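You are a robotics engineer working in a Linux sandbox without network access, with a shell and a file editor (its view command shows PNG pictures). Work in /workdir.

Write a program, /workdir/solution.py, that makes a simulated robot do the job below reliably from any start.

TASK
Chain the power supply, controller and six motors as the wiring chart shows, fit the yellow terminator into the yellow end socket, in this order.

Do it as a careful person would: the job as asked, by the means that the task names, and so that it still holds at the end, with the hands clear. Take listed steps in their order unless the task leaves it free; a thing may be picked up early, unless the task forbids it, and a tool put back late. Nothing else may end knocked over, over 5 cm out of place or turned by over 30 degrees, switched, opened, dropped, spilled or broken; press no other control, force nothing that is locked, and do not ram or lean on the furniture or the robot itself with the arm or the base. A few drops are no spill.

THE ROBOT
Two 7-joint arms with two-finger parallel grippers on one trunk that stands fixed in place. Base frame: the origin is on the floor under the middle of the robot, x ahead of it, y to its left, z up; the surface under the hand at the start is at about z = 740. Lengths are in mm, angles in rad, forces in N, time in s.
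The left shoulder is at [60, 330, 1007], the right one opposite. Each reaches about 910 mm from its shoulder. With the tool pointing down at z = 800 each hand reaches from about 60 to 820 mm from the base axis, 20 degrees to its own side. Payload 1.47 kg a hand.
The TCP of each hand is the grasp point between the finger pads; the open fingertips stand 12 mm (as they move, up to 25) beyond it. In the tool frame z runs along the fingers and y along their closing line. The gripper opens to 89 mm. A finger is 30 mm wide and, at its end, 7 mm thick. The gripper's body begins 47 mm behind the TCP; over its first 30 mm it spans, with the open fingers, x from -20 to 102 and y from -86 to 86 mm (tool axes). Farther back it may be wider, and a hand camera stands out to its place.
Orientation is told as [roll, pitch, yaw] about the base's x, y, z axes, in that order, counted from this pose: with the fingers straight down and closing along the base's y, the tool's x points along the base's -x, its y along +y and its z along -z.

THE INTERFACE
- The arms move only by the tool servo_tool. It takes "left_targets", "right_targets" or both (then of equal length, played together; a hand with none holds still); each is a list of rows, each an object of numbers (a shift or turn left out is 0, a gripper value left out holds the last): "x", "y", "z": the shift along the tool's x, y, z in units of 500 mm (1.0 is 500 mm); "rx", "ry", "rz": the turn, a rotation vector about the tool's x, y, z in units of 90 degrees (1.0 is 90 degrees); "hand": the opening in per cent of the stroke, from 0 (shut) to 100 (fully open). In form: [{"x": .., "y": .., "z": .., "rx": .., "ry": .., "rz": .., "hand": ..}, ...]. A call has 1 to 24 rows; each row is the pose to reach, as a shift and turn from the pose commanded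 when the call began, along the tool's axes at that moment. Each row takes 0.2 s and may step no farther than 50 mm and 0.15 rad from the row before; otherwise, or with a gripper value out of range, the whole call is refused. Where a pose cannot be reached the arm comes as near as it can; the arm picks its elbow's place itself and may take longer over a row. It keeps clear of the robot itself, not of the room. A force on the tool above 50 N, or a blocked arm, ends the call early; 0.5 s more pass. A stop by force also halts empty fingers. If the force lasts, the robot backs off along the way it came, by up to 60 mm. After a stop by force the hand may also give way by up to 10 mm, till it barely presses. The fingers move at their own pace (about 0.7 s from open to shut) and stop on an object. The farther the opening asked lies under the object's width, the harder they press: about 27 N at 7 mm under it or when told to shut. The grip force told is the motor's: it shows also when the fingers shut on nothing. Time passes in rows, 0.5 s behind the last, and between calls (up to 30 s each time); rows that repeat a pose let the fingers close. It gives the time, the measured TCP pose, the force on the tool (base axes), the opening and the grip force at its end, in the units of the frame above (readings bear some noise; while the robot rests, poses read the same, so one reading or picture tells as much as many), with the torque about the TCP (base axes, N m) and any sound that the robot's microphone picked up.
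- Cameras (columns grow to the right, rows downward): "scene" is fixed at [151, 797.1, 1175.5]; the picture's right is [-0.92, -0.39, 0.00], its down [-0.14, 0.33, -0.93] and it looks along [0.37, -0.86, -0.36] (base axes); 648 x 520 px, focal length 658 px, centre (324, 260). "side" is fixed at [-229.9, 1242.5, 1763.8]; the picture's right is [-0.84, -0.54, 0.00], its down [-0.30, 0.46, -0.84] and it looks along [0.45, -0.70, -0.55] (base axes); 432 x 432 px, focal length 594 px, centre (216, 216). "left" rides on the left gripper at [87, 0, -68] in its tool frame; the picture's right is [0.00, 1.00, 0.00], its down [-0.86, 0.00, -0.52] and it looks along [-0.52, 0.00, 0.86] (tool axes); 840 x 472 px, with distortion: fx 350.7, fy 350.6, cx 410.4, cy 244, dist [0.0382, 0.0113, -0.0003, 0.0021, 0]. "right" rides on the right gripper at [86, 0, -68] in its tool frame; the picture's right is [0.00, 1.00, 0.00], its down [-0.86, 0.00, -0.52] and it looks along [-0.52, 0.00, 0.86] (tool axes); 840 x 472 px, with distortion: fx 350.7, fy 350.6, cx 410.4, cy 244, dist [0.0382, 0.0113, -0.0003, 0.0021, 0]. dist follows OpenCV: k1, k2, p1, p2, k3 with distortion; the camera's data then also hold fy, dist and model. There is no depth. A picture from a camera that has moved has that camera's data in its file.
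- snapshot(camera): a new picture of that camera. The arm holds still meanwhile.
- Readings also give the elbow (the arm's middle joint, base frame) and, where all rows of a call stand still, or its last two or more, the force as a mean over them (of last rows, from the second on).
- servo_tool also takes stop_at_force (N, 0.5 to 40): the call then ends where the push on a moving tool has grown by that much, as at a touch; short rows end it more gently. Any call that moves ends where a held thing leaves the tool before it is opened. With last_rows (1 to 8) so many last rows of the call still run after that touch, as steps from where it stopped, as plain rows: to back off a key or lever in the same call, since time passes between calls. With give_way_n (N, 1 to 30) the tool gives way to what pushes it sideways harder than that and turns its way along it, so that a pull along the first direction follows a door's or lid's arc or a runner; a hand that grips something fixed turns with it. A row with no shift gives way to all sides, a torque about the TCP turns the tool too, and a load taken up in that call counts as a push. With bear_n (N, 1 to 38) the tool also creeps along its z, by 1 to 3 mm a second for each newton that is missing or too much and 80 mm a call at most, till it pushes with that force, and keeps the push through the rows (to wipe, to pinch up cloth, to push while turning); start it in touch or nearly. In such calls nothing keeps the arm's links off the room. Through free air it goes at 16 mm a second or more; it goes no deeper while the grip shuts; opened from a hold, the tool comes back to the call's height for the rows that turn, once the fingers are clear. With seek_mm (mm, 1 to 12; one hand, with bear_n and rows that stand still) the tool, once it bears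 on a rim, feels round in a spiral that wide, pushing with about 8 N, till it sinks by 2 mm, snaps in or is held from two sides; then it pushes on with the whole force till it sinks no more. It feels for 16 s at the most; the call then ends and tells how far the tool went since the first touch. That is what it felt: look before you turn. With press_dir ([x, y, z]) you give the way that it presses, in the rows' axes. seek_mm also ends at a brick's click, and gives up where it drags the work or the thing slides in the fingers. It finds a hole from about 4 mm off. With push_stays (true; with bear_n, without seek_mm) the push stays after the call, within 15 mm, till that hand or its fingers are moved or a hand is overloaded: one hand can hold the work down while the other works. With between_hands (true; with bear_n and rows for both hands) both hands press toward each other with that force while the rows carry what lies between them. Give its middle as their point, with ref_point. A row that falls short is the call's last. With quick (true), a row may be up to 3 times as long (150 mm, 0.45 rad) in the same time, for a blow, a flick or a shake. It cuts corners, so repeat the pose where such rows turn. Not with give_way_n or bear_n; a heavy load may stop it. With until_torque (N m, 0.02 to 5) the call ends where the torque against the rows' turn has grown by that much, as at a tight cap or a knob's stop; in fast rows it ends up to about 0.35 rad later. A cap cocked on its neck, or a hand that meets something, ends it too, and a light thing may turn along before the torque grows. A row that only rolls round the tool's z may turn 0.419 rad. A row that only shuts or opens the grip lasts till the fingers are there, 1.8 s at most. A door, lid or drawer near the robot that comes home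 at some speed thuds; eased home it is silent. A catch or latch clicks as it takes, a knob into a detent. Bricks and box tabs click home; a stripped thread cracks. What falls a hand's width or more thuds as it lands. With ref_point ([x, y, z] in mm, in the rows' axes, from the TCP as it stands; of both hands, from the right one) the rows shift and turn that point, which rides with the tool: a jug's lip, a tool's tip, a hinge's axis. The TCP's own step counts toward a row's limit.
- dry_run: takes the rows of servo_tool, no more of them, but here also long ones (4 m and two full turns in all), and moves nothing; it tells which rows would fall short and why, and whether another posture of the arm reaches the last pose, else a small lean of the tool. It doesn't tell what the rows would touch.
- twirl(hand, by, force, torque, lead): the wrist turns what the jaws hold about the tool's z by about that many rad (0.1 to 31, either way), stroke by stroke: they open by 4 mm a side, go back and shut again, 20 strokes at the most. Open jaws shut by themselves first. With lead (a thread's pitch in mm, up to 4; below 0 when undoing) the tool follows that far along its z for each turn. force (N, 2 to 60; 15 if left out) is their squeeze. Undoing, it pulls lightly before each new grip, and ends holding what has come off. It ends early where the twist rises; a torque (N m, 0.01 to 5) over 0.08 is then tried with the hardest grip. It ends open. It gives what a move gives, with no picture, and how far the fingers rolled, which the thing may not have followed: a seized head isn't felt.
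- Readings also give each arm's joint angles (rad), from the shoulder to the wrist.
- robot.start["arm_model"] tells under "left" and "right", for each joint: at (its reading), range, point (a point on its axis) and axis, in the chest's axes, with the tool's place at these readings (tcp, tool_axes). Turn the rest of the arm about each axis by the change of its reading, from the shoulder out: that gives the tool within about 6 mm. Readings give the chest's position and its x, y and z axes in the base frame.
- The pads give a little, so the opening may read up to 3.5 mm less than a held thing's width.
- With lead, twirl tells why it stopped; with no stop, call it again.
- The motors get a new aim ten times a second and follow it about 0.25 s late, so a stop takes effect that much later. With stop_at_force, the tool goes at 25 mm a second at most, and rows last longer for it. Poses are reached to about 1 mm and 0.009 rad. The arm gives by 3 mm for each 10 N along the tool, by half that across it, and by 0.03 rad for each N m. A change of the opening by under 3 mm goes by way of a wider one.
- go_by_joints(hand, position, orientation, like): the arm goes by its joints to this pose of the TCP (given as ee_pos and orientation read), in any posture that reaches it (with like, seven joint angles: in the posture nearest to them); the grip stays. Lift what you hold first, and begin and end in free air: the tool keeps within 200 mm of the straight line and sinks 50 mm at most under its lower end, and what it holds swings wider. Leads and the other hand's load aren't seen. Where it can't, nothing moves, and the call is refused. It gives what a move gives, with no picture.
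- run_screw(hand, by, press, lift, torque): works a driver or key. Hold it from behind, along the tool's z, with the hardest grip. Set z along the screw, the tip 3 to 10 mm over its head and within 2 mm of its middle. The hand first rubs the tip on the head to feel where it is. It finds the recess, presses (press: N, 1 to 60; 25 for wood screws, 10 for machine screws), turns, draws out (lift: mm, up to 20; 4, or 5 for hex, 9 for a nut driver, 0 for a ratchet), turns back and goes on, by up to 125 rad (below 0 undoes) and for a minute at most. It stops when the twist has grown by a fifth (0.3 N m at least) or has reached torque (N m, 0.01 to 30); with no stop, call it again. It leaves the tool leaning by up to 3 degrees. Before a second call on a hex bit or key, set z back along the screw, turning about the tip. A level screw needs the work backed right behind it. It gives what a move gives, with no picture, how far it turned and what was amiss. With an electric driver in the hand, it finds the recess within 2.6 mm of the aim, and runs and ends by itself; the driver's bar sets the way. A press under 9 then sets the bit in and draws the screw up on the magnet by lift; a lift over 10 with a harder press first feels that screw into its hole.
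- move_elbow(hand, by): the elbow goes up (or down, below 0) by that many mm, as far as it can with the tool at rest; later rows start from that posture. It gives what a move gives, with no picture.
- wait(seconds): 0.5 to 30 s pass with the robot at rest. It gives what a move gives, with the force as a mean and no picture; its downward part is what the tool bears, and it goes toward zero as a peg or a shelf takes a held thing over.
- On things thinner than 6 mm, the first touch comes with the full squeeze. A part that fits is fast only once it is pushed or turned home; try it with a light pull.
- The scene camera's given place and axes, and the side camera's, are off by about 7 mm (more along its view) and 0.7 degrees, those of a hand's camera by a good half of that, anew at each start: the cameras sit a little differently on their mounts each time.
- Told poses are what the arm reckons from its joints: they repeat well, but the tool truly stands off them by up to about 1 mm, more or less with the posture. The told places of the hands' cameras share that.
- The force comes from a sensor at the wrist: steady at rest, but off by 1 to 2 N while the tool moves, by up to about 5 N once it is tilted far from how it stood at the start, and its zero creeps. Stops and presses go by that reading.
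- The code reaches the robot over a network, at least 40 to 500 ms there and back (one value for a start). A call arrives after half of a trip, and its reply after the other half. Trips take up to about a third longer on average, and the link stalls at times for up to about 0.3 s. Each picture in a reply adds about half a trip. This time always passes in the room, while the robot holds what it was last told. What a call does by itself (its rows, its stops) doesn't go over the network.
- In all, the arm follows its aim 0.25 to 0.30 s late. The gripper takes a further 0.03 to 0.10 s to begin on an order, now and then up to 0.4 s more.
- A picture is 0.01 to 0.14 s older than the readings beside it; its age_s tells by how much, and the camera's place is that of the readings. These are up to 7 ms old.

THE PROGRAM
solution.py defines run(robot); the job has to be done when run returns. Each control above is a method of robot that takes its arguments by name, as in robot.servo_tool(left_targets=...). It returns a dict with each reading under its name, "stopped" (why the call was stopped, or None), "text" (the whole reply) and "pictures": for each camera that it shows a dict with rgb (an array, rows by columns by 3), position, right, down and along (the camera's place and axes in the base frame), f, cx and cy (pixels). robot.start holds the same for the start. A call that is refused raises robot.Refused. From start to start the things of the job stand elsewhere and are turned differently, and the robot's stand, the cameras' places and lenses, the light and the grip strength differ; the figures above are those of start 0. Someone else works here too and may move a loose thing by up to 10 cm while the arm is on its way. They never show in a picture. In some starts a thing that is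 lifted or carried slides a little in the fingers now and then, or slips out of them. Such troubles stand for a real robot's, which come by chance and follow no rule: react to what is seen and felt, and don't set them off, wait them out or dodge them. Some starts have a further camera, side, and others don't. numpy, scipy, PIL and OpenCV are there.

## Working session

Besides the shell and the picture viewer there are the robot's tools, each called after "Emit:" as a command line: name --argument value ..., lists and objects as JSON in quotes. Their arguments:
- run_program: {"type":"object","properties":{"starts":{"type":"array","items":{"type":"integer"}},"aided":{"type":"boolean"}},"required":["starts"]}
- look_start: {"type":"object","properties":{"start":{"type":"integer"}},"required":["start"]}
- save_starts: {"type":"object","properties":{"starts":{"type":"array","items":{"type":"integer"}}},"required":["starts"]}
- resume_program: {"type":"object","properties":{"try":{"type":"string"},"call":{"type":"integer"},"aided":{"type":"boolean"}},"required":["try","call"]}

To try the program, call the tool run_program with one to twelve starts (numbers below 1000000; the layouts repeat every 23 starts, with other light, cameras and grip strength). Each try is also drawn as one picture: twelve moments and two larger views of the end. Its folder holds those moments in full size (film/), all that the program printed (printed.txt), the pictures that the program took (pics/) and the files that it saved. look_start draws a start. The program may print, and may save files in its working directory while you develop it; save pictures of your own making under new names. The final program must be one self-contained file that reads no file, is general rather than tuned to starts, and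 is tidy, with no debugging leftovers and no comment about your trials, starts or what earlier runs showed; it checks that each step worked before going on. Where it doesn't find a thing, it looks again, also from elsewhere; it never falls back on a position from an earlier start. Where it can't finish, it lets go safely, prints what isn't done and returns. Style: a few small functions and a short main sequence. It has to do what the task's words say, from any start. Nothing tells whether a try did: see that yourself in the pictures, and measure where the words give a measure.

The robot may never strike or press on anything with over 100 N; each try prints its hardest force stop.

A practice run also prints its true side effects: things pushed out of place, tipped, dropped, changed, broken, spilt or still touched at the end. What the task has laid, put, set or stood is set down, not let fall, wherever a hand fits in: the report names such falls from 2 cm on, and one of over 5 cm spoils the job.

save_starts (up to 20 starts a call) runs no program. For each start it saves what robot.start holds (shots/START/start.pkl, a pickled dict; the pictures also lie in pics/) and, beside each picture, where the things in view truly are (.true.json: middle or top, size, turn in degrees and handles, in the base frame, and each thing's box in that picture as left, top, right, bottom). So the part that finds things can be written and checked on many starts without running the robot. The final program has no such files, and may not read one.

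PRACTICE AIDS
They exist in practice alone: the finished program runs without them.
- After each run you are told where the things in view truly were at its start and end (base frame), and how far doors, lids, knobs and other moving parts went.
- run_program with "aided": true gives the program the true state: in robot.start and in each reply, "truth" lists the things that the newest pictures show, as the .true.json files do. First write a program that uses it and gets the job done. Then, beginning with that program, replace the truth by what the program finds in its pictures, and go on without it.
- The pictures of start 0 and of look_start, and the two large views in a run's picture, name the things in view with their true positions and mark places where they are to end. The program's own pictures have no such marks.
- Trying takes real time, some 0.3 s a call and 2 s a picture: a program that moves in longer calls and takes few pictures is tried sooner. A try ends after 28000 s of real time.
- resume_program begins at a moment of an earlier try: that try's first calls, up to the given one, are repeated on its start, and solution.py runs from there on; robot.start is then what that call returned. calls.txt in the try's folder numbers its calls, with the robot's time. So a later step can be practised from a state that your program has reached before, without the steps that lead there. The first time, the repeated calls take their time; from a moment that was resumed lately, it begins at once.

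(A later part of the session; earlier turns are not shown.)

```bash
cd /workdir; cat src/a_geom.py src/b_see.py
```

```text
"""Wire the motor bus: seven leads in chain order, then the terminator."""
from collections import namedtuple
from contextlib import suppress
from itertools import product

import cv2
import numpy as np
from scipy.optimize import least_squares
from scipy.spatial.transform import Rotation

LEFT, RIGHT = "left", "right"
OTHER = {LEFT: RIGHT, RIGHT: LEFT}
SIDE = {LEFT: 1, RIGHT: -1}
X, Y, Z = np.eye(3)
DOWN = np.diag([-1.0, 1.0, -1.0])
STROKE = 88.8
SHOULDER = {hand: np.array([60.0, 330.0 * side]) for hand, side in SIDE.items()}
SHOULDER_HEIGHT = 1007.0
WRIST = (0.0, 0.0, -247.0)
EASY_POSTURE = [0.0, -0.4, 0.0, 2.1, 0.0, 1.4, 0.0]

# Board frame: origin in the supply's socket, x away from the robot, y to its left, z up.
TABLE, MODULE_TOP = 740.0, 785.0
SOCKETS = {
    "24V OUT": (0, 0), "CTRL IN": (-90, 0), "CTRL OUT": (-90, -34),
    "1 IN": (-90, -90), "1 OUT": (-90, -124), "2 IN": (0, -90), "2 OUT": (0, -124),
    "3 IN": (0, -180), "3 OUT": (0, -214), "4 IN": (-90, -180), "4 OUT": (-90, -214),
    "5 IN": (-90, -270), "5 OUT": (-90, -304), "6 IN": (0, -270), "6 OUT": (0, -304),
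}
MARKED = {"24V OUT": "red", "CTRL IN": "red", "6 OUT": "yellow"}
# The chart's links: the lead's colour, the socket that the right hand plugs, the one that the left hand plugs
# after it, and where the left hand waits meanwhile (from the first socket).
Link = namedtuple("Link", "colour first second waiting")
CHAIN = [
    Link("red", "24V OUT", "CTRL IN", (-140, -10)), Link("blue", "1 IN", "CTRL OUT", (-85, 85)),
    Link("blue", "2 IN", "1 OUT", (-140, -44)), Link("blue", "2 OUT", "3 IN", (-135, -50)),
    Link("blue", "3 OUT", "4 IN", (-140, 24)), Link("blue", "5 IN", "4 OUT", (-85, 85)),
    Link("blue", "6 IN", "5 OUT", (-140, -10)),
]

# Plug frame: origin on the body's front face, z toward the tip, y across its width.
THICK, WIDE = 12.0, 16.0
LONG = {"red": 22.0, "blue": 20.0, "yellow": 22.0}
TONGUE = (2.5, 5.0, 4.0)  # half sizes
PAD_HALF, PAD_END = 15.0, 25.0
LEAN = 35.0
HEADING = {LEFT: 180.0, RIGHT: 270.0}
# Balls (x, y, z, radius) that cover a hand and its camera, in the tool's frame.
HAND = np.array([(0, 0, 8, 22), (0, 0, -25, 28), (0, 35, -65, 28), (0, -35, -65, 28), (-40, 0, -97, 20), (0, 0, -110, 45),
                 (0, 0, -160, 45), (0, 0, -210, 55), (0, 0, -260, 60), (90, 0, -76, 25), (62, 0, -105, 18)])


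class Setback(Exception):
    """A step did not work out."""


class Slip(Setback):
    """A plug left the fingers."""


class OutOfReach(Setback):
    """An arm could not go where it was asked to."""


# ---------------------------------------------------------------- geometry

def pose(position, axes=np.eye(3)):
    matrix = np.eye(4)
    matrix[:3, :3], matrix[:3, 3] = axes, position
    return matrix


def turn(axis, degrees):
    return Rotation.from_rotvec(np.radians(degrees) * axis).as_matrix()


def nudge(six):
    """The pose given by a shift (mm) and a rotation vector (rad)."""
    return pose(six[:3], Rotation.from_rotvec(six[3:]).as_matrix())


def carry(frame, points):
    return np.asarray(points, float) @ frame[:3, :3].T + frame[:3, 3]


def shifted(frame, shift):
    return pose(frame[:3, 3] + shift, frame[:3, :3])


def facing(heading, lean=0.0):
    """Tool axes with the camera's side toward `heading` and the hand leaning to that side."""
    return turn(Z, heading - 180) @ DOWN @ turn(Y, -lean)


def heading_of(frame):
    return np.degrees(np.arctan2(frame[1, 1], frame[0, 1])) + 90


def wrapped(angle, middle=0.0, period=360.0):
    return (angle - middle + period / 2) % period - period / 2 + middle


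def angle_of(frame):
    return np.degrees(Rotation.from_matrix(frame[:3, :3]).magnitude())


def outward(hand, point):
    """The heading from that hand's shoulder to a point."""
    return np.degrees(np.arctan2(*(point[:2] - SHOULDER[hand])[::-1]))


# ---------------------------------------------------------------- seeing

class View:
    """A picture, undistorted and white-balanced on its darkest parts, and its camera's place."""

    def __init__(self, picture, mount):
        self.focal = np.array([picture["f"], picture["fy"]])
        self.centre = np.array([picture["cx"], picture["cy"]])
        lens = np.eye(3)
        lens[:2, :2], lens[:2, 2] = np.diag(self.focal), self.centre
        brightness = picture["rgb"].sum(-1)
        grey = picture["rgb"][brightness <= np.percentile(brightness, 6)].mean(0) + 6
        self.rgb = np.float32(cv2.undistort(picture["rgb"], lens, np.array(picture["dist"], float)) * grey[1] / grey)
        self.told = pose(picture["position"], np.column_stack([picture[k] for k in ("right", "down", "along")]))
        self.pose = self.told @ mount

    def pixels(self, points):
        local = carry(np.linalg.inv(self.pose), points)
        return local[..., :2] / np.maximum(local[..., 2:], 1.0) * self.focal + self.centre

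    def rays(self, pixels):
        flat = (np.asarray(pixels, float) - self.centre) / self.focal
        rays = np.concatenate([flat, np.ones_like(flat[..., :1])], -1) @ self.pose[:3, :3].T
        return rays / np.linalg.norm(rays, axis=-1, keepdims=True)

    def on_level(self, pixels, height):
        rays = self.rays(pixels)
        return self.pose[:3, 3] + rays * (height - self.pose[2, 3]) / rays[..., 2:]

    def sample(self, image, points):
        """The image's values at a grid of points."""
        return cv2.remap(image, self.pixels(points).astype(np.float32), None, cv2.INTER_LINEAR)

    def tint(self, colour, gain=1.0):
        """How surely each pixel has that colour, from 0 to 1."""
        red, green, blue = np.moveaxis(self.rgb + 6, -1, 0)
        high, low, edge = {
            "red": (red, np.maximum(green, blue), 0.18),
            "yellow": (np.minimum(red, green), blue, 0.25),
            "blue": (blue, (red + 2 * green) / 3, 0.13),
        }[colour]
        return np.clip(gain * (high - low) / (high + low) / edge - 0.5, 0, 1)


def grid(xs, ys):
    x, y = np.meshgrid(xs, ys, indexing="ij")
    return np.stack([x, y, 0 * x], -1)


def spot_board(view):
    """The board's rough pose from its two red marks and its yellow one, or None."""
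    marks = {}
    for colour in ("red", "yellow"):
        _, _, stats, middles = cv2.connectedComponentsWithStats((view.tint(colour) > 0.5).astype(np.uint8))
        marks[colour] = view.on_level(middles[1:][stats[1:, cv2.CC_STAT_AREA] > 25], MODULE_TOP)
    best, least = None, 20.0
    for supply in marks["red"]:
        for end in marks["yellow"]:
            across = supply - end
            axes = turn(Z, np.degrees(np.arctan2(-across[0], across[1])))
            board = pose((supply + end - axes @ (*SOCKETS["6 OUT"], 0)) / 2, axes)
            misfit = sum(np.linalg.norm(marks[colour] - carry(board, (*SOCKETS[name], 0)), axis=1).min()
                         for name, colour in MARKED.items())
            if misfit < least:
                best, least = board, misfit
    return best


def spot_sockets(view, board, within):
    """Board points of the plain sockets whose bright rims show, and their pixels."""
    cell, middles = 0.25, np.array([(*at, 0) for name, at in SOCKETS.items() if name not in MARKED], float)
    span = np.arange(-10, 10.1, cell)
    x, y, _ = np.moveaxis(np.abs(grid(span, span)), -1, 0)
    off_rim = np.maximum(x - 6.0, y - 3.5)
    rim, used = np.exp(-(off_rim / 0.8) ** 2).astype(np.float32), ((off_rim > -1.3) & (off_rim < 2.5)).astype(np.float32)
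    span = np.arange(-10 - within, 10.1 + within, cell)
    grey = view.rgb.mean(-1)
    scores = [np.nan_to_num(cv2.matchTemplate(view.sample(grey, carry(board, middle + grid(span, span))), rim,
                                              cv2.TM_CCOEFF_NORMED, mask=used), posinf=0, neginf=0) for middle in middles]
    shifts = grid(*2 * [np.arange(-within, within + 0.1, cell)])
    common = shifts.reshape(-1, 3)[np.sum(np.maximum(scores, 0) ** 3, 0).argmax()]
    near = np.linalg.norm(shifts - common, axis=-1) < 3.5
    found = [(middle, view.pixels(carry(board, middle + shifts[near][score[near].argmax()])))
             for middle, score in zip(middles, scores) if score[near].max() > 0.6]
    return np.reshape([f[0] for f in found], (-1, 3)), np.reshape([f[1] for f in found], (-1, 2))


def calibrate(views, board):
    """Fit the board's pose and both cameras' mounts to the sockets in views [(hand, view)]."""
    def apply(values):
        mounts = {LEFT: nudge(values[:6]), RIGHT: nudge(values[6:12])}
        for hand, view in views:
            view.pose = view.told @ mounts[hand]
        return board @ pose((*values[12:14], 0), turn(Z, values[14])), mounts

    def errors(values):
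        fitted, _ = apply(values)
        return np.concatenate([(view.pixels(carry(fitted, points)) - pixels).ravel()
                               for (_, view), (points, pixels) in zip(views, found)] + [values / spread])

    spread = np.array(2 * [5, 5, 5, 0.01, 0.01, 0.01] + [30, 30, 5])
    values = np.zeros(15)
    for within in (20, 5, 2):
        found = [spot_sockets(view, apply(values)[0], within) for _, view in views]
        values = least_squares(errors, values, x_scale=spread, loss="cauchy").x
    if sum(len(points) for points, _ in found) < 4 * len(views) or np.median(np.abs(errors(values))) > 1.5:
        raise Setback("the sockets could not be made out")
    return apply(values)


def miss(origin, rays, half):
    """How far rays pass outside a box about the origin (below 0: through it)."""
    gaps = []
    for i, j in ((0, 1), (1, 2), (2, 0)):
        a, b = rays[:, i], rays[:, j]
        gaps.append((np.abs(b * origin[i] - a * origin[j]) - np.abs(b) * half[i] - np.abs(a) * half[j])
                    / (np.hypot(a, b) + 1e-9))
    return np.max(gaps, 0)


class Outline:
    """The pixels round a plug in a view, to compare with the outline of a plug's pose.

    A lenient outline allows for glare on the plug and for things of its colour behind it."""

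    def __init__(self, view, colour, plug, margin, lenient=False):
        self.colour, self.eye, self.lenient = colour, view.pose[:3, 3], lenient
        middle = middle_of(plug, colour)
        size = np.linalg.norm(middle - self.eye) / view.focal[0]
        step = max(1, int(margin / 6 / size))
        span = np.arange(-int((22 + margin) * 1.4 / size), (22 + margin) * 1.4 / size, step)
        pixels = np.rint(view.pixels(middle) + grid(span, span)[..., :2].reshape(-1, 2)).astype(int)
        pixels = pixels[((pixels >= 0) & (pixels < view.rgb.shape[1::-1])).all(1)]
        self.rays = view.rays(pixels)
        near = self.gaps(plug) < margin
        self.rays, self.tint = self.rays[near], view.tint(colour, 1 + 0.6 * lenient)[pixels[near, 1], pixels[near, 0]]
        self.weight = size * step * (1 - 0.5 * lenient * self.tint)

    def gaps(self, plug):
        eye, rays, length = carry(np.linalg.inv(plug), self.eye), self.rays @ plug[:3, :3], LONG[self.colour]
        gaps = miss(eye + length / 2 * Z, rays, (THICK / 2, WIDE / 2, length / 2))
        if self.colour != "yellow":
            gaps = np.minimum(gaps, miss(eye + (length + 4) * Z, rays, (3, 3, 5)))
        if eye[2] > 0:
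            gaps = np.maximum(gaps, -miss(eye - TONGUE[2] * Z, rays, TONGUE))
        return gaps

    def errors(self, plug, blur, swell=0.0):
        return self.weight * (0.5 - 0.5 * np.tanh((self.gaps(plug) - swell) / blur) - self.tint)

    def match(self, plug):
        """The lesser of two shares: how much of the outline is filled and how much of its border is empty."""
        gaps = self.gaps(plug)
        inside, border = gaps < -0.5, (gaps > 0.8) & (gaps < 3)
        filled, spilt = (self.tint[part].sum() / (part.sum() + 1) for part in (inside, border))
        return min(filled, 1 - spilt / (1 + self.lenient))


Fit = namedtuple("Fit", "plug match misfit")


def fit_plug(views, colour, guess, spread, lenient=False):
    """The pose near `guess` (spread: mm and rad in its own axes) that fits the views; a third may be a little off."""
    def placed(values):
        plug = guess @ middle @ nudge(values[:6] * spread) @ np.linalg.inv(middle)
        return plug, plug, shifted(plug, values[7:] / 2)

    def errors(values):
        return np.concatenate([outline.errors(plug, blur, values[6] / 5)
                               for outline, plug in zip(outlines, placed(values))] + [values])

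    middle, values = pose((0, 0, -LONG[colour] / 2)), np.zeros(10)
    for margin, blur in ((7, 1.5), (3, 0.6)):
        outlines = [Outline(view, colour, plug, margin, lenient) for view, plug in zip(views, placed(values))]
        result = least_squares(errors, values, max_nfev=15)
        values = result.x
    return Fit(placed(values)[0], min(map(Outline.match, outlines, placed(values))), result.cost)


def middle_of(plug, colour):
    return carry(plug, (0, 0, -LONG[colour] / 2))


def centred(middle, axes, colour):
    """The pose of a plug with that middle."""
    return pose(middle, axes) @ pose(LONG[colour] / 2 * Z)


def reverse(plug, colour):
    """A plug's pose turned end for end."""
    return plug @ pose(-LONG[colour] * Z, turn(X, 180))


def tongue_shows(view, plug):
    """How much brighter the place of a lying plug's tongue is than the table on either side of it."""
    patch = lambda y: carry(plug, grid(np.arange(3.0, 6.1), y + np.arange(-3.0, 3.1))[..., ::-1] + 2.5 * X)
    left, tongue, right = (view.sample(view.rgb[..., 2], patch(y)).mean() for y in (-11, 0, 11))
    return tongue / max(left, right, 1)


def lying_plugs(view, colour, about, within, level=TABLE):
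    """The plugs of that colour that lie on a level near a point."""
    span = np.arange(-within, within + 1.0)
    points = grid(span, span) + (*about[:2], level + THICK / 2)
    depth = cv2.distanceTransform((view.sample(view.tint(colour), points) > 0.5).astype(np.uint8), cv2.DIST_L2, 5)
    depth = cv2.GaussianBlur(depth, (0, 0), 2)
    plugs, spread = [], (0.5, 5, 5, 0.3, 0.03, 0.03)
    for middle in points[(depth > 4.5) & (depth < 14) & (depth == cv2.dilate(depth, np.ones((15, 15))))]:
        guesses = [centred(middle, turn(Z, angle) @ turn(Y, -90), colour) for angle in range(0, 360, 15)]
        outline = Outline(view, colour, guesses[0], 16)
        guess = min(guesses, key=lambda plug: np.sum(outline.errors(plug, 2.0) ** 2))
        first = fit_plug([view], colour, guess, spread)
        second = fit_plug([view], colour, reverse(first.plug, colour), spread)
        fit = min(first, second, key=lambda fit: -tongue_shows(view, fit.plug) if colour == "yellow" else fit.misfit)
        if fit.match > 0.7:
            plugs.append(fit.plug)
    return plugs


def best_fit(views, colour, guesses, lenient=False):
    """The best fit of a hanging plug from several guesses, tried once more with its width and thickness swapped."""
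    for _ in range(2):
        fits = [fit_plug(views, colour, guess, (5, 5, 5, 0.25, 0.25, 0.15), lenient) for guess in guesses]
        best = min(fits, key=lambda fit: fit.misfit + 10 * fit.plug[2, 2])
        guesses = [best.plug @ pose((0, 0, 0), turn(Z, twist)) for twist in (0, 75, 105)]
    return best


def hanging_plug(views, colour, place, within=70):
    """The plug that hangs near that place in all the views, however it is twisted or tilted."""
    span = np.arange(-within, within + 1.0, 2)
    shifts = np.concatenate([grid(span, span) + height * Z for height in span[span > -46]])
    points, depths = place + shifts, []
    for view in views:
        depth = cv2.distanceTransform((view.tint(colour) > 0.5).astype(np.uint8), cv2.DIST_L2, 5)
        size = np.linalg.norm(points - view.pose[:3, 3], axis=-1) / view.focal[0]
        depths.append(np.minimum(view.sample(depth, points) * size, 7))
    score = np.min(depths, 0) + np.mean(depths, 0) - np.linalg.norm(shifts, axis=-1) / 25
    middle = points.reshape(-1, 3)[score.argmax()]
    upright_fit = best_fit(views, colour, [centred(middle, turn(Z, twist) @ DOWN, colour) for twist in range(0, 180, 30)])
    if upright_fit.match > 0.87 and upright_fit.plug[2, 2] < -0.93:
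        return upright_fit
    outlines = [Outline(view, colour, centred(middle, DOWN, colour), 14, True) for view in views]
    tilts = [turn(turn(Z, way) @ X, tilt) for tilt in (30, 60) for way in range(0, 360, 30)]
    guesses = [min((centred(middle, tilt @ turn(Z, twist) @ DOWN, colour) for tilt in tilts),
                   key=lambda plug: sum(np.sum(outline.errors(plug, 2.0) ** 2) for outline in outlines))
               for twist in range(0, 180, 20)]
    return best_fit(views, colour, [upright_fit.plug] + guesses, True)
```

```bash
cd /workdir; cat src/c_rig.py src/dbg.py; cat src/mk.sh; cat dev/sum.sh; ls runs/026_start48 | head -30; ls runs/026_start48/film
```

```text
# ---------------------------------------------------------------- moving

class Rig:
    """The robot, with what it holds and what it has learnt of the board."""

    def __init__(self, robot):
        self.robot, self.reading = robot, robot.start
        self.mount = {hand: np.eye(4) for hand in SIDE}
        self.board = None
        self.holds = {}
        self.plugged = set()
        self.sounds = ""
        self.picks = []

    def call(self, control, **arguments):
        try:
            self.reading = getattr(self.robot, control)(**arguments)
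        except self.robot.Refused as refusal:
            raise OutOfReach(f"{control} was refused: {refusal}")
        self.sounds += " ".join(line for line in self.reading["text"].splitlines() if line.startswith("heard"))
        lost = [hand for hand in self.holds if self.opening(hand) < THICK - 3]
        for hand in lost:
            del self.holds[hand]
        if lost:
            raise Slip(f"the plug slipped out of the {lost[0]} hand")

    def at(self, hand):
        axes = Rotation.from_euler("xyz", self.reading[hand + "_orientation"]).as_matrix() @ DOWN
        return pose(self.reading[hand + "_ee_pos"], axes)

    def over_board(self, hand):
        """The tool's position in the board frame."""
        return carry(np.linalg.inv(self.board), self.at(hand)[:3, 3])

    def opening(self, hand):
        return self.reading[hand + "_opening"]

    def look(self, hand):
        return View(self.robot.snapshot(camera=hand)["pictures"][hand], self.mount[hand])

    def on_board(self, x, y, z, heading=0.0, lean=0.0):
        return self.board @ pose((x, y, z), facing(heading, lean))

    def path(self, hand, goal):
        """The straight way to a pose as a function of 0..1; the wrist rolls the way that its joint allows."""
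        start, (*_, twist, bend, wrist) = self.at(hand), self.reading[hand + "_joint angles"]
        now = wrapped(heading_of(start), outward(hand, start[:3, 3]) + SIDE[hand] * np.degrees(wrist + twist * np.cos(bend)))
        roll = wrapped(heading_of(goal), -40 * SIDE[hand]) - now
        rest = Rotation.from_matrix(start[:3, :3].T @ turn(Z, -roll) @ goal[:3, :3]).as_rotvec()
        return lambda part: pose(start[:3, 3] + part * (goal[:3, 3] - start[:3, 3]),
                                 turn(Z, part * roll) @ start[:3, :3] @ Rotation.from_rotvec(part * rest).as_matrix())

    def play(self, poses, opening=None, **options):
        """Run one row for each of the poses {hand: [pose]}."""
        grip = {} if opening is None else {"hand": min(100.0, 100 * opening / STROKE)}
        for hand, way in poses.items():
            steps = [np.linalg.inv(self.at(hand)) @ goal for goal in way]
            rows = [(*step[:3, 3] / 500, *Rotation.from_matrix(step[:3, :3]).as_rotvec(degrees=True) / 90) for step in steps]
            options[hand + "_targets"] = [dict(zip(("x", "y", "z", "rx", "ry", "rz"), map(float, row)), **grip) for row in rows]
        self.call("servo_tool", **options)

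    def move(self, goals, speed=1.0, **options):
        """Bring the hands to their goals {hand: pose} together, starting and ending softly."""
        paths = {hand: self.path(hand, goal) for hand, goal in goals.items()}
        tenths = [np.linalg.inv(path(0)) @ path(0.1) for path in paths.values()]
        rows = 2 + 16 / speed * max(max(np.linalg.norm(step[:3, 3]) / 48, angle_of(step) / 8.2) for step in tenths)
        calls = int(np.ceil(rows / 24))
        eased = 0.5 - 0.5 * np.cos(np.linspace(0, np.pi, int(np.ceil(rows / calls)) + 1)[1:])
        for done in range(calls):
            self.play({hand: [path((done + part) / calls) for part in eased] for hand, path in paths.items()}, **options)
            stopped = self.reading["stopped"]
            misses = [np.linalg.inv(path((done + 1) / calls)) @ self.at(hand) for hand, path in paths.items()]
            for hand in goals:
                self.raise_elbow(hand)
            if stopped:
                raise Setback(f"a move was cut short: {stopped}")
            if any(np.linalg.norm(miss[:3, 3]) > 15 or angle_of(miss) > 8 for miss in misses):
                raise OutOfReach("a move fell short")

    def raise_elbow(self, hand):
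        """Swing the elbow back on top when it has drifted sideways."""
        x, y = carry(self.at(hand), WRIST)[:2] - SHOULDER[hand]
        if abs((self.reading[hand + "_elbow"][:2] - SHOULDER[hand]) @ (-y, x)) > 70 * np.hypot(x, y):
            self.call("move_elbow", hand=hand, by=200)

    def bend_wrist(self, hand):
        """Swing the elbow outward if the wrist is nearly straight, where the arm cannot press steadily."""
        if abs(self.reading[hand + "_joint angles"][5]) < 0.4:
            self.call("move_elbow", hand=hand, by=-25)

    def swing_to(self, hand, goal):
        """Go by the joints to a pose in free air, ending in an easy posture."""
        self.call("go_by_joints", hand=hand, position=goal[:3, 3].tolist(), like=EASY_POSTURE,
                  orientation=Rotation.from_matrix(goal[:3, :3] @ DOWN).as_euler("xyz").tolist())

    def grip(self, hand, opening):
        self.holds.pop(hand, None)
        self.play({hand: [self.at(hand)]}, opening)
        return self.opening(hand)




# ======================= development hooks
import pickle, time
np.set_printoptions(precision=1, suppress=True, linewidth=170)
_log = open('log.txt', 'w')
def log(*a):
    print(*a, file=_log, flush=True)
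_N = {'pic': 0, 'call': 0}
_states = open('states.bin', 'wb')
def print(*a, _p=print, **k):
    if 'file' not in k: _p('PRINT', *a, file=_log, flush=True)
    _p(*a, **k)
def _look(self, hand):
    r = self.robot.snapshot(camera=hand); _N['call'] += 1
    self.truth = r.get('truth'); _N['rig'] = self
    name = '%03d%s' % (_N['pic'], hand[0]); _N['pic'] += 1
    pickle.dump({'pic': r['pictures'][hand], 'mount': self.mount[hand], 'board': self.board, 'truth': self.truth,
                 'at': {h: self.at(h) for h in OTHER}, 'open': {h: self.opening(h) for h in OTHER}}, open(name + '.pkl', 'wb'))
    v = View(r['pictures'][hand], self.mount[hand]); v.name = name
    log('   pic', name)
    return v
Rig.look = _look
_call = Rig.call
class Abort(Exception): pass
def _call2(self, control, **a):
    if self.reading['time_s'] > _N.get('limit', 2600): raise Abort('dev time limit')
    _N['call'] += 1
    try: _call(self, control, **a)
    except OutOfReach as e: log('REFUSED', e); _N['call'] -= 1; raise
    finally: _after(self, control, a)
def _after(self, control, a):
    r = self.reading
    hs = [h for h in OTHER if h + '_targets' in a or a.get('hand') == h]
    log('  #%d t%.0f %s' % (_N['call'], r['time_s'], control[:5]), *['%s (%s) w%.1f F%.0f q %s' % (h[0], ','.join('%.0f' % v for v in r[h + '_ee_pos']), r[h + '_opening'], np.linalg.norm(r[h + '_contact_force']), ' '.join('%.1f' % v for v in r[h + '_joint angles'])) for h in hs],
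        (r['stopped'] or '')[:70], [l[l.find('(row'):] if 'reach' in l else l for l in r['text'].split('\n') if '(row' in l and 'reach' in l or l.startswith('heard')] or '')
    pickle.dump((_N['call'], self.board, self.mount, dict(self.holds), set(self.plugged), list(self.picks)), _states); _states.flush()
Rig.call = _call2
def true_plug(rig, colour, near):
    c = [t for t in (rig.truth or []) if t['name'].startswith(colour) and 'lead' not in t['name']]
    if not c: return None
    return min(c, key=lambda t: np.linalg.norm(np.array(t['centre']) - near))
def cmp(rig, tag, colour, plug, match=None):
    m = carry(plug, (0, 0, -LONG[colour] / 2)); t = true_plug(rig, colour, m)
    s = '%s %s at %s yaw %.0f tilt %.0f match %s' % (tag, colour, m, wrapped(np.degrees(np.arctan2(plug[1, 1], plug[0, 1])), 0, 180), np.degrees(np.arccos(-plug[2, 2])), None if match is None else round(match * 100))
    if t is not None and np.linalg.norm(m - t['centre']) < 25: s += ' | err %s yaw %s tilt %s' % (m - t['centre'], t.get('yaw'), t.get('tilt'))
    log(s)

def _wrap(name, after):
    f = globals()[name]
    def g(*a, **k):
        if name in _STEPS: log('>>', name, *[x if isinstance(x, str) else x.first for x in a if isinstance(x, (str, Link))], '#%d' % _N['call'])
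        try: out = f(*a, **k)
        except Setback as e:
            if name in ('connect', 'terminate', 'survey', 'withdraw'): log('SETBACK', e)
            raise
        if after: after(out, *a)
        return out
    g.__name__ = name; globals()[name] = g
_STEPS = ('connect', 'terminate', 'survey', 'withdraw', 'pick_up', 'hang_lead', 'take_hanging', 'put_down', 'bring_to_sockets', 'plug_in', 'unplug', 'take_terminator', 'let_go')
def _held(out, rig, hand, colour):
    off = np.linalg.inv(good_hold(hand)) @ rig.holds[hand]
    cmp(rig, 'held %s off %s rot %s' % (hand, off[:3, 3], Rotation.from_matrix(off[:3, :3]).as_rotvec(degrees=True)), colour, rig.at(hand) @ rig.holds[hand], _N['match'])
def _scene(out, rig, *a):
    r = rig.robot.snapshot(camera='scene'); _N['call'] += 1
    cv2.imwrite('scene%d.jpg' % len(rig.plugged), r['pictures']['scene']['rgb'][..., ::-1])
_wrap('fit_plug', lambda out, *a: _N.update(match=out[1]))
_wrap('hanging_plug', lambda out, views, colour, exp: (cmp(_N['rig'], 'hang off %s' % (middle_of(out[0], colour) - exp), colour, *out[:2]), pickle.dump((exp, out[0]), open('hang%s.pkl' % views[0].name, 'wb'))))
_wrap('look_closely', lambda out, rig, hand, colour, plug: cmp(rig, 'close moved %s' % (out[:3, 3] - plug[:3, 3]), colour, out, _N['match']))
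_wrap('awkwardness', lambda out, rig, hand, view, plug, colour: log('   awk %.1f' % out, carry(np.linalg.inv(rig.board), middle_of(plug, colour))))
_wrap('check_hold', _held)
def _skew(hand, R):
    A = turn(Z, HEADING[hand]); R = min(R, R @ turn(Z, 180), key=lambda e: angle_of((facing(HEADING[hand], LEAN) @ good_hold(hand)[:3, :3]).T @ e))
    return Rotation.from_matrix(A.T @ R @ (facing(HEADING[hand], LEAN) @ good_hold(hand)[:3, :3]).T @ A).as_euler('ZXY', degrees=True).round().astype(int)
_wrap('find_hanging', lambda out, rig, hand, *a: log('SKEW', _skew(hand, out.plug[:3, :3]), 'h%.0f' % wrapped(heading_of(rig.at(OTHER[hand])), 40 * SIDE[hand])))
_wrap('present_plug', lambda out, rig, hand, colour: log('PLAN', out and 'e%.1f m%.0f' % (out.effort, leeway(rig, hand, out.grasp, [out.holder_pose]))))
_wrap('survey', lambda out, rig: log('board', rig.board[:3, 3], '%.2f' % (heading_of(rig.board) - 180), *[rig.mount[h][:3, 3] for h in SIDE]))
_wrap('connect', _scene); _wrap('terminate', _scene)
for _n in _STEPS[3:]: _wrap(_n, None)
_play = Rig.play
def _play2(self, poses, opening=None, **o):
    h = list(poses)[0]; a = self.at(h); t = self.reading['time_s']
    _play(self, poses, opening, **o)
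    if 'seek_mm' in o: log('SEEK', h, self.at(h)[:3, 3] - a[:3, 3] + 13 * Z, '%.0fs' % (self.reading['time_s'] - t), self.sounds)
Rig.play = _play2

_run = run
def run(robot):
    try: _run(robot)
    except Abort as e: print('ABORT', e)
#!/bin/bash
cd /workdir/src; cat a_geom.py b_see.py c_rig.py "$@" > ../solution.py; python3 -c "import ast;ast.parse(open('/workdir/solution.py').read())"
#!/bin/bash
# sum.sh rundir [maxchars]
grep -v '^  #\|pic \|awk \|^close\|withdraw\|^SETB\|^>> survey\|^>> connect\|^board' $1/log.txt | sed -e 's/ | err.*//' -e 's/\(blue\|red\|yellow\) at \[[^]]*\]//' -e 's/^held \(.\)[a-z]* off.*match/held \1 m/' -e 's/^hang off \(\[[^]]*\]\).*match/hang \1 m/' -e 's/  */ /g' -e 's/PRINT Setback in [a-z_]*:/!!/' -e 's/ \(blue\|red\) #/ #/' -e 's/bring_to_sockets/bring/' -e 's/take_hanging/take/' -e 's/^hang \[[^]]*\]/&/' -e 's/\([0-9]\)\.[0-9]*\([] ]\)/\1\2/g' -e 's/the plug slipped out of the/slip/' -e 's/ [0-9]*s heard://'| cut -c1-130 | tr '\n' ';' | sed -e 's/;>> /; /g' | cut -c1-${2:-2500}; echo
000l.pkl
001l.pkl
002l.pkl
003l.pkl
004r.pkl
005r.pkl
006r.pkl
007l.pkl
008l.pkl
009l.pkl
010r.pkl
011r.pkl
012r.pkl
013r.pkl
014l.pkl
015l.pkl
016l.pkl
017r.pkl
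018l.pkl
019r.pkl
020r.pkl
021r.pkl
022l.pkl
023l.pkl
024l.pkl
025l.pkl
026r.pkl
027r.pkl
028r.pkl
029r.pkl
00_0s.png
01_58s.png
02_119s.png
03_239s.png
04_364s.png
05_565s.png
06_774s.png
07_961s.png
08_1137s.png
09_1497s.png
10_1847s.png
11_2030s.png
```

```bash
cd /workdir; ls runs/026_start48 | grep -v pkl; sed -n '/#576/,/>> pick_up blue #598/p' runs/026_start48/log.txt | cut -c1-260; grep '^board' runs/026_start48/log.txt
```

```text
calls.txt
film
film.png
log.txt
pics
printed.txt
scene10.jpg
scene12.jpg
scene14.jpg
scene15.jpg
scene2.jpg
scene4.jpg
scene6.jpg
scene8.jpg
solution.py
states.bin
>> bring_to_sockets 5 IN #576
  #577 t1295 servo l (295,35,918) w11.9 F1 q 1.1 -0.4 0.0 2.7 -0.8 0.7 -1.4 r (418,-31,1019) w15.8 F1 q 0.2 -0.2 0.2 2.3 0.7 1.0 1.6  
  #578 t1297 servo l (321,80,995) w11.9 F1 q 1.2 -0.5 -0.3 2.4 -0.2 1.1 -2.2 r (407,-16,1009) w15.8 F1 q 0.3 -0.2 0.3 2.3 0.7 0.9 1.7  
  #579 t1299 servo l (312,-54,945) w11.9 F1 q 1.3 -0.0 -0.3 2.2 -0.1 1.0 -2.1 r (397,-150,957) w15.8 F1 q 0.1 -0.4 0.1 2.5 0.7 1.0 1.3  
  #580 t1301 servo l (312,-19,840) w11.9 F0 q 1.2 0.0 -0.3 2.4 -0.1 0.6 -2.1 r (398,-115,854) w15.8 F1 q 0.2 -0.1 0.1 2.6 1.0 0.7 1.1  
>> plug_in right blue 5 IN #580
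   pic 111r
held right off [ 0.5  0.8 -0. ] rot [-0.3 -3.2  0.3] blue at [ 397.1 -104.7  830.6] yaw 0 tilt 2 match 93
  #582 t1303 servo r (398,-98,832) w15.8 F2 q 0.3 -0.0 0.2 2.6 1.0 0.6 1.1  
  #583 t1311 servo r (397,-103,819) w15.8 F1 q 0.3 0.0 0.2 2.6 1.1 0.6 1.0 stopped in row 4 (right hand): it sank and bears again, or is held fro ['heard: snap']
SEEK right [-0.9 -5.   0.2] 8s heard: snap
  #584 t1312 servo r (397,-103,819) w25.9 F2 q 0.3 0.0 0.2 2.6 1.1 0.6 1.0  
  #585 t1314 servo r (398,-133,865) w25.9 F1 q 0.2 -0.2 0.1 2.6 0.9 0.7 1.1  
  #586 t1316 servo r (397,-193,915) w25.9 F1 q 0.1 -0.3 0.0 2.6 0.7 0.9 1.2  
  #587 t1318 servo r (398,-263,1001) w25.9 F1 q -0.1 -0.5 0.2 2.4 0.1 1.2 1.7  
  #588 t1321 go_by r (400,-400,1081) w25.9 F2 q -0.0 -0.5 -0.1 2.1 -0.1 1.4 -0.1  
  #589 t1324 servo l (366,-32,853) w11.9 F1 q 1.3 0.1 -0.3 2.4 -1.1 0.6 -1.2  
>> plug_in left blue 4 OUT #589
   pic 112l
held left off [-0.4 -1.  -0. ] rot [-0.4 -0.2 -0.1] blue at [376.6 -32.8 830.8] yaw 0 tilt 0 match 89
  #591 t1326 servo l (386,-32,831) w11.9 F1 q 1.3 0.2 -0.3 2.4 -1.1 0.5 -1.2  
  #592 t1333 servo l (384,-33,817) w11.9 F1 q 1.3 0.2 -0.3 2.4 -1.2 0.5 -1.1 stopped in row 4 (left hand): it sank and bears again, or is held from ['heard: snap']
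SEEK left [-2.6 -1.  -0.9] 7s heard: snap
  #593 t1334 servo l (384,-33,817) w18.7 F1 q 1.3 0.2 -0.3 2.4 -1.2 0.5 -1.1  
  #594 t1336 servo l (351,-33,861) w18.7 F1 q 1.3 0.0 -0.2 2.4 -1.1 0.6 -1.2  
  #595 t1338 servo l (350,-33,911) w18.7 F1 q 1.3 -0.1 -0.2 2.4 -1.0 0.7 -1.3  
  #596 t1341 servo l (352,96,1000) w18.7 F1 q 1.3 -0.4 -0.6 2.3 -0.2 1.2 -2.2  
  #597 t1344 go_by l (400,400,1080) w18.7 F1 q -0.1 -0.4 -0.1 2.1 -0.0 1.4 -0.2  
>> connect 6 IN #598
>> pick_up blue #598
board [486.  181.7 785. ] 0.27 [-2.2 -0.2  3.1] [ -2.    4.1 -10.8]
```

```bash
cd /workdir; cat dev/mont.py; python3 dev/mont.py a 3 0.8 runs/026_start48/scene10.jpg runs/026_start48/scene12.jpg runs/026_start48/scene14.jpg runs/026_start48/scene15.jpg
```

```text
import sys,pickle,cv2,numpy as np,glob,os
# mont.py out cols scale files...
out,cols,sc=sys.argv[1],int(sys.argv[2]),float(sys.argv[3])
ims=[]
for f in sys.argv[4:]:
    crop=None
    if ':' in f: f,c=f.split(':'); crop=list(map(int,c.split(',')))
    if f.endswith('.pkl'): im=pickle.load(open(f,'rb'))['pic']['rgb'][...,::-1]
    else: im=cv2.imread(f)
    if crop: im=im[crop[1]:crop[3],crop[0]:crop[2]]
    im=cv2.resize(np.ascontiguousarray(im),None,fx=sc,fy=sc,interpolation=cv2.INTER_AREA if sc<1 else cv2.INTER_CUBIC)
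    cv2.putText(im,os.path.basename(f)[:-4],(4,16),0,0.55,(255,0,255),2); ims.append(im)
H=max(i.shape[0] for i in ims); W=max(i.shape[1] for i in ims)
R=(len(ims)+cols-1)//cols
o=np.zeros((R*H,cols*W,3),np.uint8)
for k,i in enumerate(ims): o[k//cols*H:k//cols*H+i.shape[0],k%cols*W:k%cols*W+i.shape[1]]=i
cv2.imwrite('/workdir/v/'+out+'.png',o)
```

```bash
cd /workdir; python3 dev/mont.py a 2 3 runs/026_start48/scene10.jpg:190,160,470,320 runs/026_start48/scene12.jpg:190,160,470,320 runs/026_start48/scene14.jpg:190,160,470,320 runs/026_start48/scene15.jpg:190,160,470,320; grep -n "^583\|^ *583" -A3 runs/026_start48/calls.txt | cut -c1-400
```

```text
583:583 1310.9 s servo_tool
584-584 1312.0 s servo_tool
585-585 1314.0 s servo_tool
586-586 1315.7 s servo_tool
```

View /workdir/v/a.png

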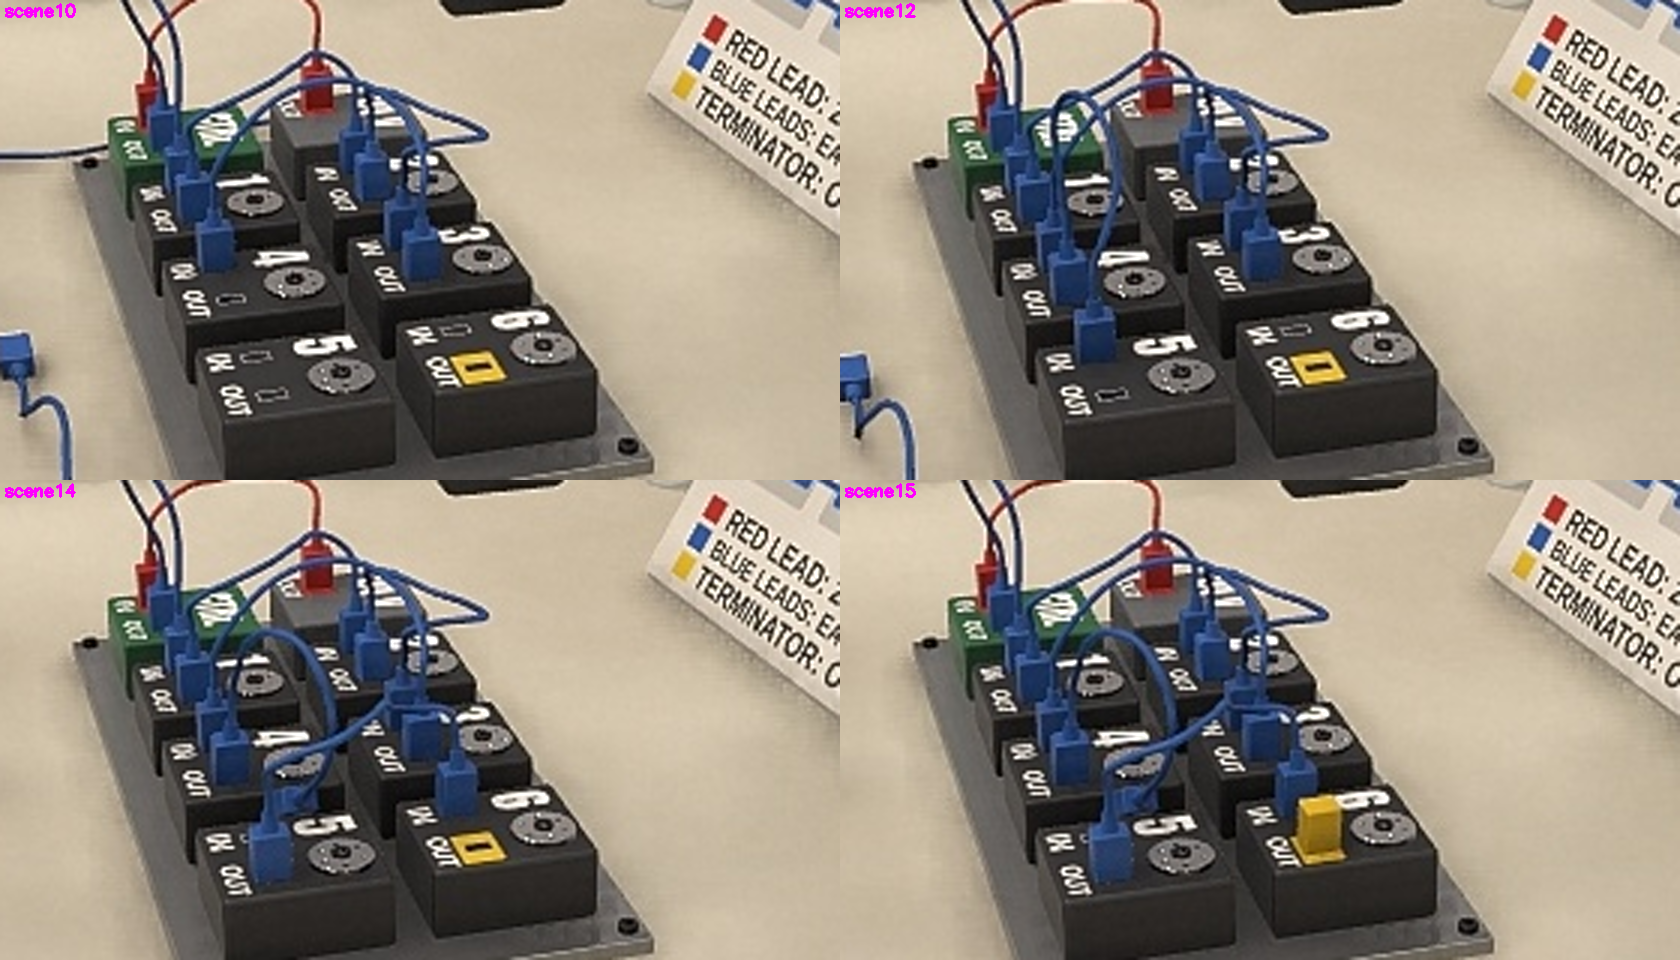

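```bash
cd /workdir; sed -n '/>> pick_up blue #598/,/>> plug_in left blue 5 OUT/p' runs/026_start48/log.txt | cut -c1-200 | sed -e 's/ q [-0-9. ]*//g' | grep -v '^   pic' | sed -n '75,215p'
```

```text
>> withdraw #664
  #665 t1494 servo l (306,274,1015) w59.8 F1
  #666 t1498 go_by l (400,400,1080) w59.8 F1
>> hang_lead right #666
  #667 t1499 servo r (372,-53,1091) w15.8 F1
  #668 t1503 servo r (308,-35,1090) w15.8 F1
  #669 t1518 servo r (307,-202,773) w15.8 F1stopped in row 15 (right hand): the force on the tool changed by as mu 
  #670 t1520 servo r (307,-202,773) w25.9 F1
  #671 t1522 servo r (307,-202,827) w25.9 F1
  #672 t1523 servo r (306,-202,878) w25.9 F1
  #673 t1525 servo r (306,-333,1000) w25.9 F1
  #674 t1528 go_by r (400,-400,1080) w25.9 F1
>> connect 6 IN #674
>> pick_up blue #674
  #675 t1532 servo l (307,25,1075) w88.9 F1r (400,-400,1080) w88.9 F1
  #676 t1533 move_ l (307,25,1075) w88.9 F1
   awk 5.3 [-189.  -210.2  -39. ]
   awk inf [ -88.8 -222.3  -39. ]
   awk inf [ -88.4 -184.3  -39. ]
   awk inf [-88.2 -80.2 -38.9]
   awk inf [ -88.2 -120.5  -39. ]
   awk inf [   8.3 -221.8  -39.1]
   awk inf [   7.8 -180.   -39. ]
   awk inf [   7.8 -119.2  -39. ]
   awk inf [  8.1 -84.1 -39.1]
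  #678 t1540 servo l (401,400,1080) w88.9 F1r (398,-293,1075) w88.9 F1
   awk 4.0 [-186.7 -389.9  -39. ]
  #680 t1543 servo l (395,351,1075) w88.9 F1r (400,-400,1080) w88.9 F1
  #682 t1547 servo l (400,400,1080) w88.9 F1r (319,30,1075) w88.9 F0
  #683 t1548 move_ r (319,30,1074) w88.9 F1
   awk 5.3 [-187.1 -209.9  -39. ]
   awk inf [ -89.2 -222.5  -39. ]
   awk inf [ -88.  -120.8  -39. ]
   awk inf [-87.6 -80.1 -38.9]
   awk inf [ -87.6 -184.6  -39. ]
   awk inf [  17.2 -119.1  -38.9]
   awk inf [  12.9 -222.5  -39. ]
  #685 t1555 servo l (400,400,1080) w88.9 F2r (549,-292,1076) w88.9 F1
  #687 t1558 servo l (545,352,1075) w88.9 F1r (400,-401,1078) w88.9 F1
  #689 t1561 servo l (400,400,1080) w88.9 F1r (430,-439,1075) w88.9 F1
  #691 t1564 servo l (425,502,1076) w88.9 F2r (400,-400,1080) w88.9 F1
  #692 t1565 move_ l (425,502,1075) w88.9 F1
  #694 t1570 servo l (400,400,1080) w88.9 F1r (527,30,1076) w88.9 F1
   awk inf [-118.3 -288.8  -38.8]
   awk inf [-118.6 -223.8  -38.8]
   awk inf [-115.7 -184.5  -38.8]
   awk inf [-117.5  -81.5  -38.8]
   awk inf [-117.3  -18.7  -38.8]
   awk inf [ -15.2 -120.6  -38.9]
   awk inf [-15.6 -81.9 -38.9]
  #696 t1576 servo r (302,-211,970) w88.9 F1
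  #697 t1578 servo r (295,-198,838) w50.0 F1
close moved [-0.5  4.6  0.1] blue at [ 303.5 -203.4  746.2] yaw 12 tilt 89 match 80
  #699 t1580 servo r (304,-202,789) w28.1 F1
  #700 t1582 servo r (304,-202,780) w28.1 F1stopped in row 3 (right hand): the force on the tool changed by as muc 
SETBACK a move was cut short: stopped in row 3 (right hand): the force on the tool changed by as much as was asked; the commanded pose now lies on the row's line, as far along as the tool got
PRINT Setback in connect: a move was cut short: stopped in row 3 (right hand): the force on the tool changed by as much as was asked; the commanded pose now lies on the row's line, as far along as the
>> withdraw #700
  #701 t1583 servo r (304,-202,780) w28.1 F0
  #702 t1585 servo r (303,-198,836) w28.1 F1
  #703 t1586 servo r (303,-199,885) w28.1 F1
  #704 t1587 move_ r (303,-199,884) w28.1 F1
  #705 t1590 servo r (304,-329,1001) w28.1 F1
  #706 t1592 go_by r (400,-400,1080) w28.1 F1
  #707 t1593 servo l (400,400,1080) w88.9 F1
>> connect 6 IN #707
>> pick_up blue #707
  #708 t1597 servo l (307,24,1075) w88.9 F1r (400,-400,1080) w88.9 F1
  #709 t1599 move_ l (307,25,1075) w88.9 F1
   awk 5.2 [-176.2 -219.7  -39. ]
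   awk inf [ -89.3 -222.3  -39. ]
   awk inf [-88.2 -80.2 -38.9]
   awk inf [ -88.2 -184.4  -39. ]
   awk inf [ -88.3 -120.5  -39. ]
   awk inf [   8.  -221.7  -39.1]
   awk inf [   7.7 -180.   -39. ]
   awk inf [   7.6 -119.   -39.1]
   awk inf [  7.8 -84.2 -39.1]
  #711 t1605 servo l (400,400,1081) w88.9 F0r (398,-293,1074) w88.9 F1
  #712 t1606 move_ l (401,400,1082) w88.9 F1
   awk 4.0 [-197.7 -402.   -39.1]
  #714 t1609 servo l (395,351,1075) w88.9 F1r (400,-400,1081) w88.9 F1
  #716 t1614 servo l (400,400,1080) w88.9 F1r (318,30,1074) w88.9 F1
  #717 t1615 move_ r (318,30,1074) w88.9 F1
   awk 5.2 [-175.  -219.7  -39. ]
   awk inf [ -89.3 -222.7  -39. ]
   awk inf [-89.4 -18.4 -39. ]
   awk inf [ -88. -185.  -39.]
   awk inf [ -88.  -121.5  -39. ]
   awk inf [-87.9 -80.8 -39. ]
   awk inf [  12.9 -222.8  -39. ]
   awk inf [  17.2 -119.4  -38.8]
  #719 t1621 servo l (400,401,1080) w88.9 F1r (549,-292,1075) w88.9 F1
  #721 t1624 servo l (545,350,1075) w88.9 F1r (399,-400,1079) w88.9 F1
  #723 t1627 servo l (400,400,1080) w88.9 F1r (430,-438,1075) w88.9 F1
  #725 t1630 servo l (424,502,1075) w88.9 F2r (400,-400,1080) w88.9 F1
  #727 t1634 servo l (400,399,1080) w88.9 F1r (528,29,1074) w88.9 F1
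   awk inf [-118.6 -288.6  -38.7]
   awk inf [-119.2 -223.4  -38.8]
   awk inf [-116.1 -184.1  -38.8]
   awk inf [-118.2  -81.   -38.8]
   awk inf [-117.7  -18.5  -38.8]
   awk inf [-13.1 -82.3 -39. ]
   awk inf [ -15.6 -120.   -38.9]
  #729 t1640 servo r (294,-220,972) w88.9 F1
  #730 t1642 servo r (284,-223,838) w50.0 F1
close moved [ 1.1 -2.4  0.2] blue at [ 290.9 -222.7  746. ] yaw -65 tilt 91 match 80
  #732 t1644 servo r (294,-221,790) w28.1 F1
  #733 t1646 servo r (295,-222,771) w28.1 F1
  #734 t1647 servo r (295,-221,772) w11.9 F1
>> hang_lead right #734
  #735 t1652 servo r (294,-222,1045) w11.9 F2
  #736 t1656 servo r (307,-220,1045) w11.9 F1
  #737 t1659 servo r (307,-36,1092) w11.9 F2
>> take_hanging left blue #737
  #738 t1664 servo l (353,337,1048) w59.8 F1
  #739 t1668 servo l (307,275,1015) w59.8 F1
  #740 t1670 move_ l (307,274,1015) w59.8 F1
  #742 t1673 servo l (225,80,958) w59.8 F1
  #743 t1674 move_ l (225,80,958) w59.8 F1
  #745 t1676 servo l (227,25,958) w59.8 F1
hang off [-39.8 -17.9  28.3] blue at [266.9   7.1 908.3] yaw -8 tilt 20 match 86
SKEW [ -8 -20  -2] h90
  #747 t1688 servo l (226,80,957) w59.8 F2
  #748 t1689 move_ l (226,79,957) w59.8 F1
  #749 t1692 servo l (308,276,1016) w59.8 F1
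  #750 t1693 move_ l (307,275,1015) w59.8 F1
  #751 t1695 servo r (354,-10,1063) w11.9 F1
  #752 t1696 servo l (306,276,1015) w59.8 F1
  #753 t1697 move_ l (306,275,1015) w59.8 F1
  #755 t1700 servo l (226,79,959) w59.8 F1
  #756 t1702 move_ l (227,80,959) w59.8 F1
  #758 t1704 servo l (227,25,958) w59.8 F2
hang off [ 1.5  4.1 -1.9] blue at [308.2  29.1 878.1] yaw 3 tilt 23 match 78
SKEW [  3 -23  -1] h100
PLAN e1.0 m41
  #760 t1715 servo l (263,18,899) w37.4 F1
  #761 t1717 servo l (297,20,899) w37.4 F1
  #762 t1718 servo l (297,20,899) w11.9 F1
held left off [-0.3 -0.3 -0.5] rot [-0.6 -0.1 -0.1] blue at [307.8  29.3 878.2] yaw 3 tilt 23 match 86
>> put_down right #763
```

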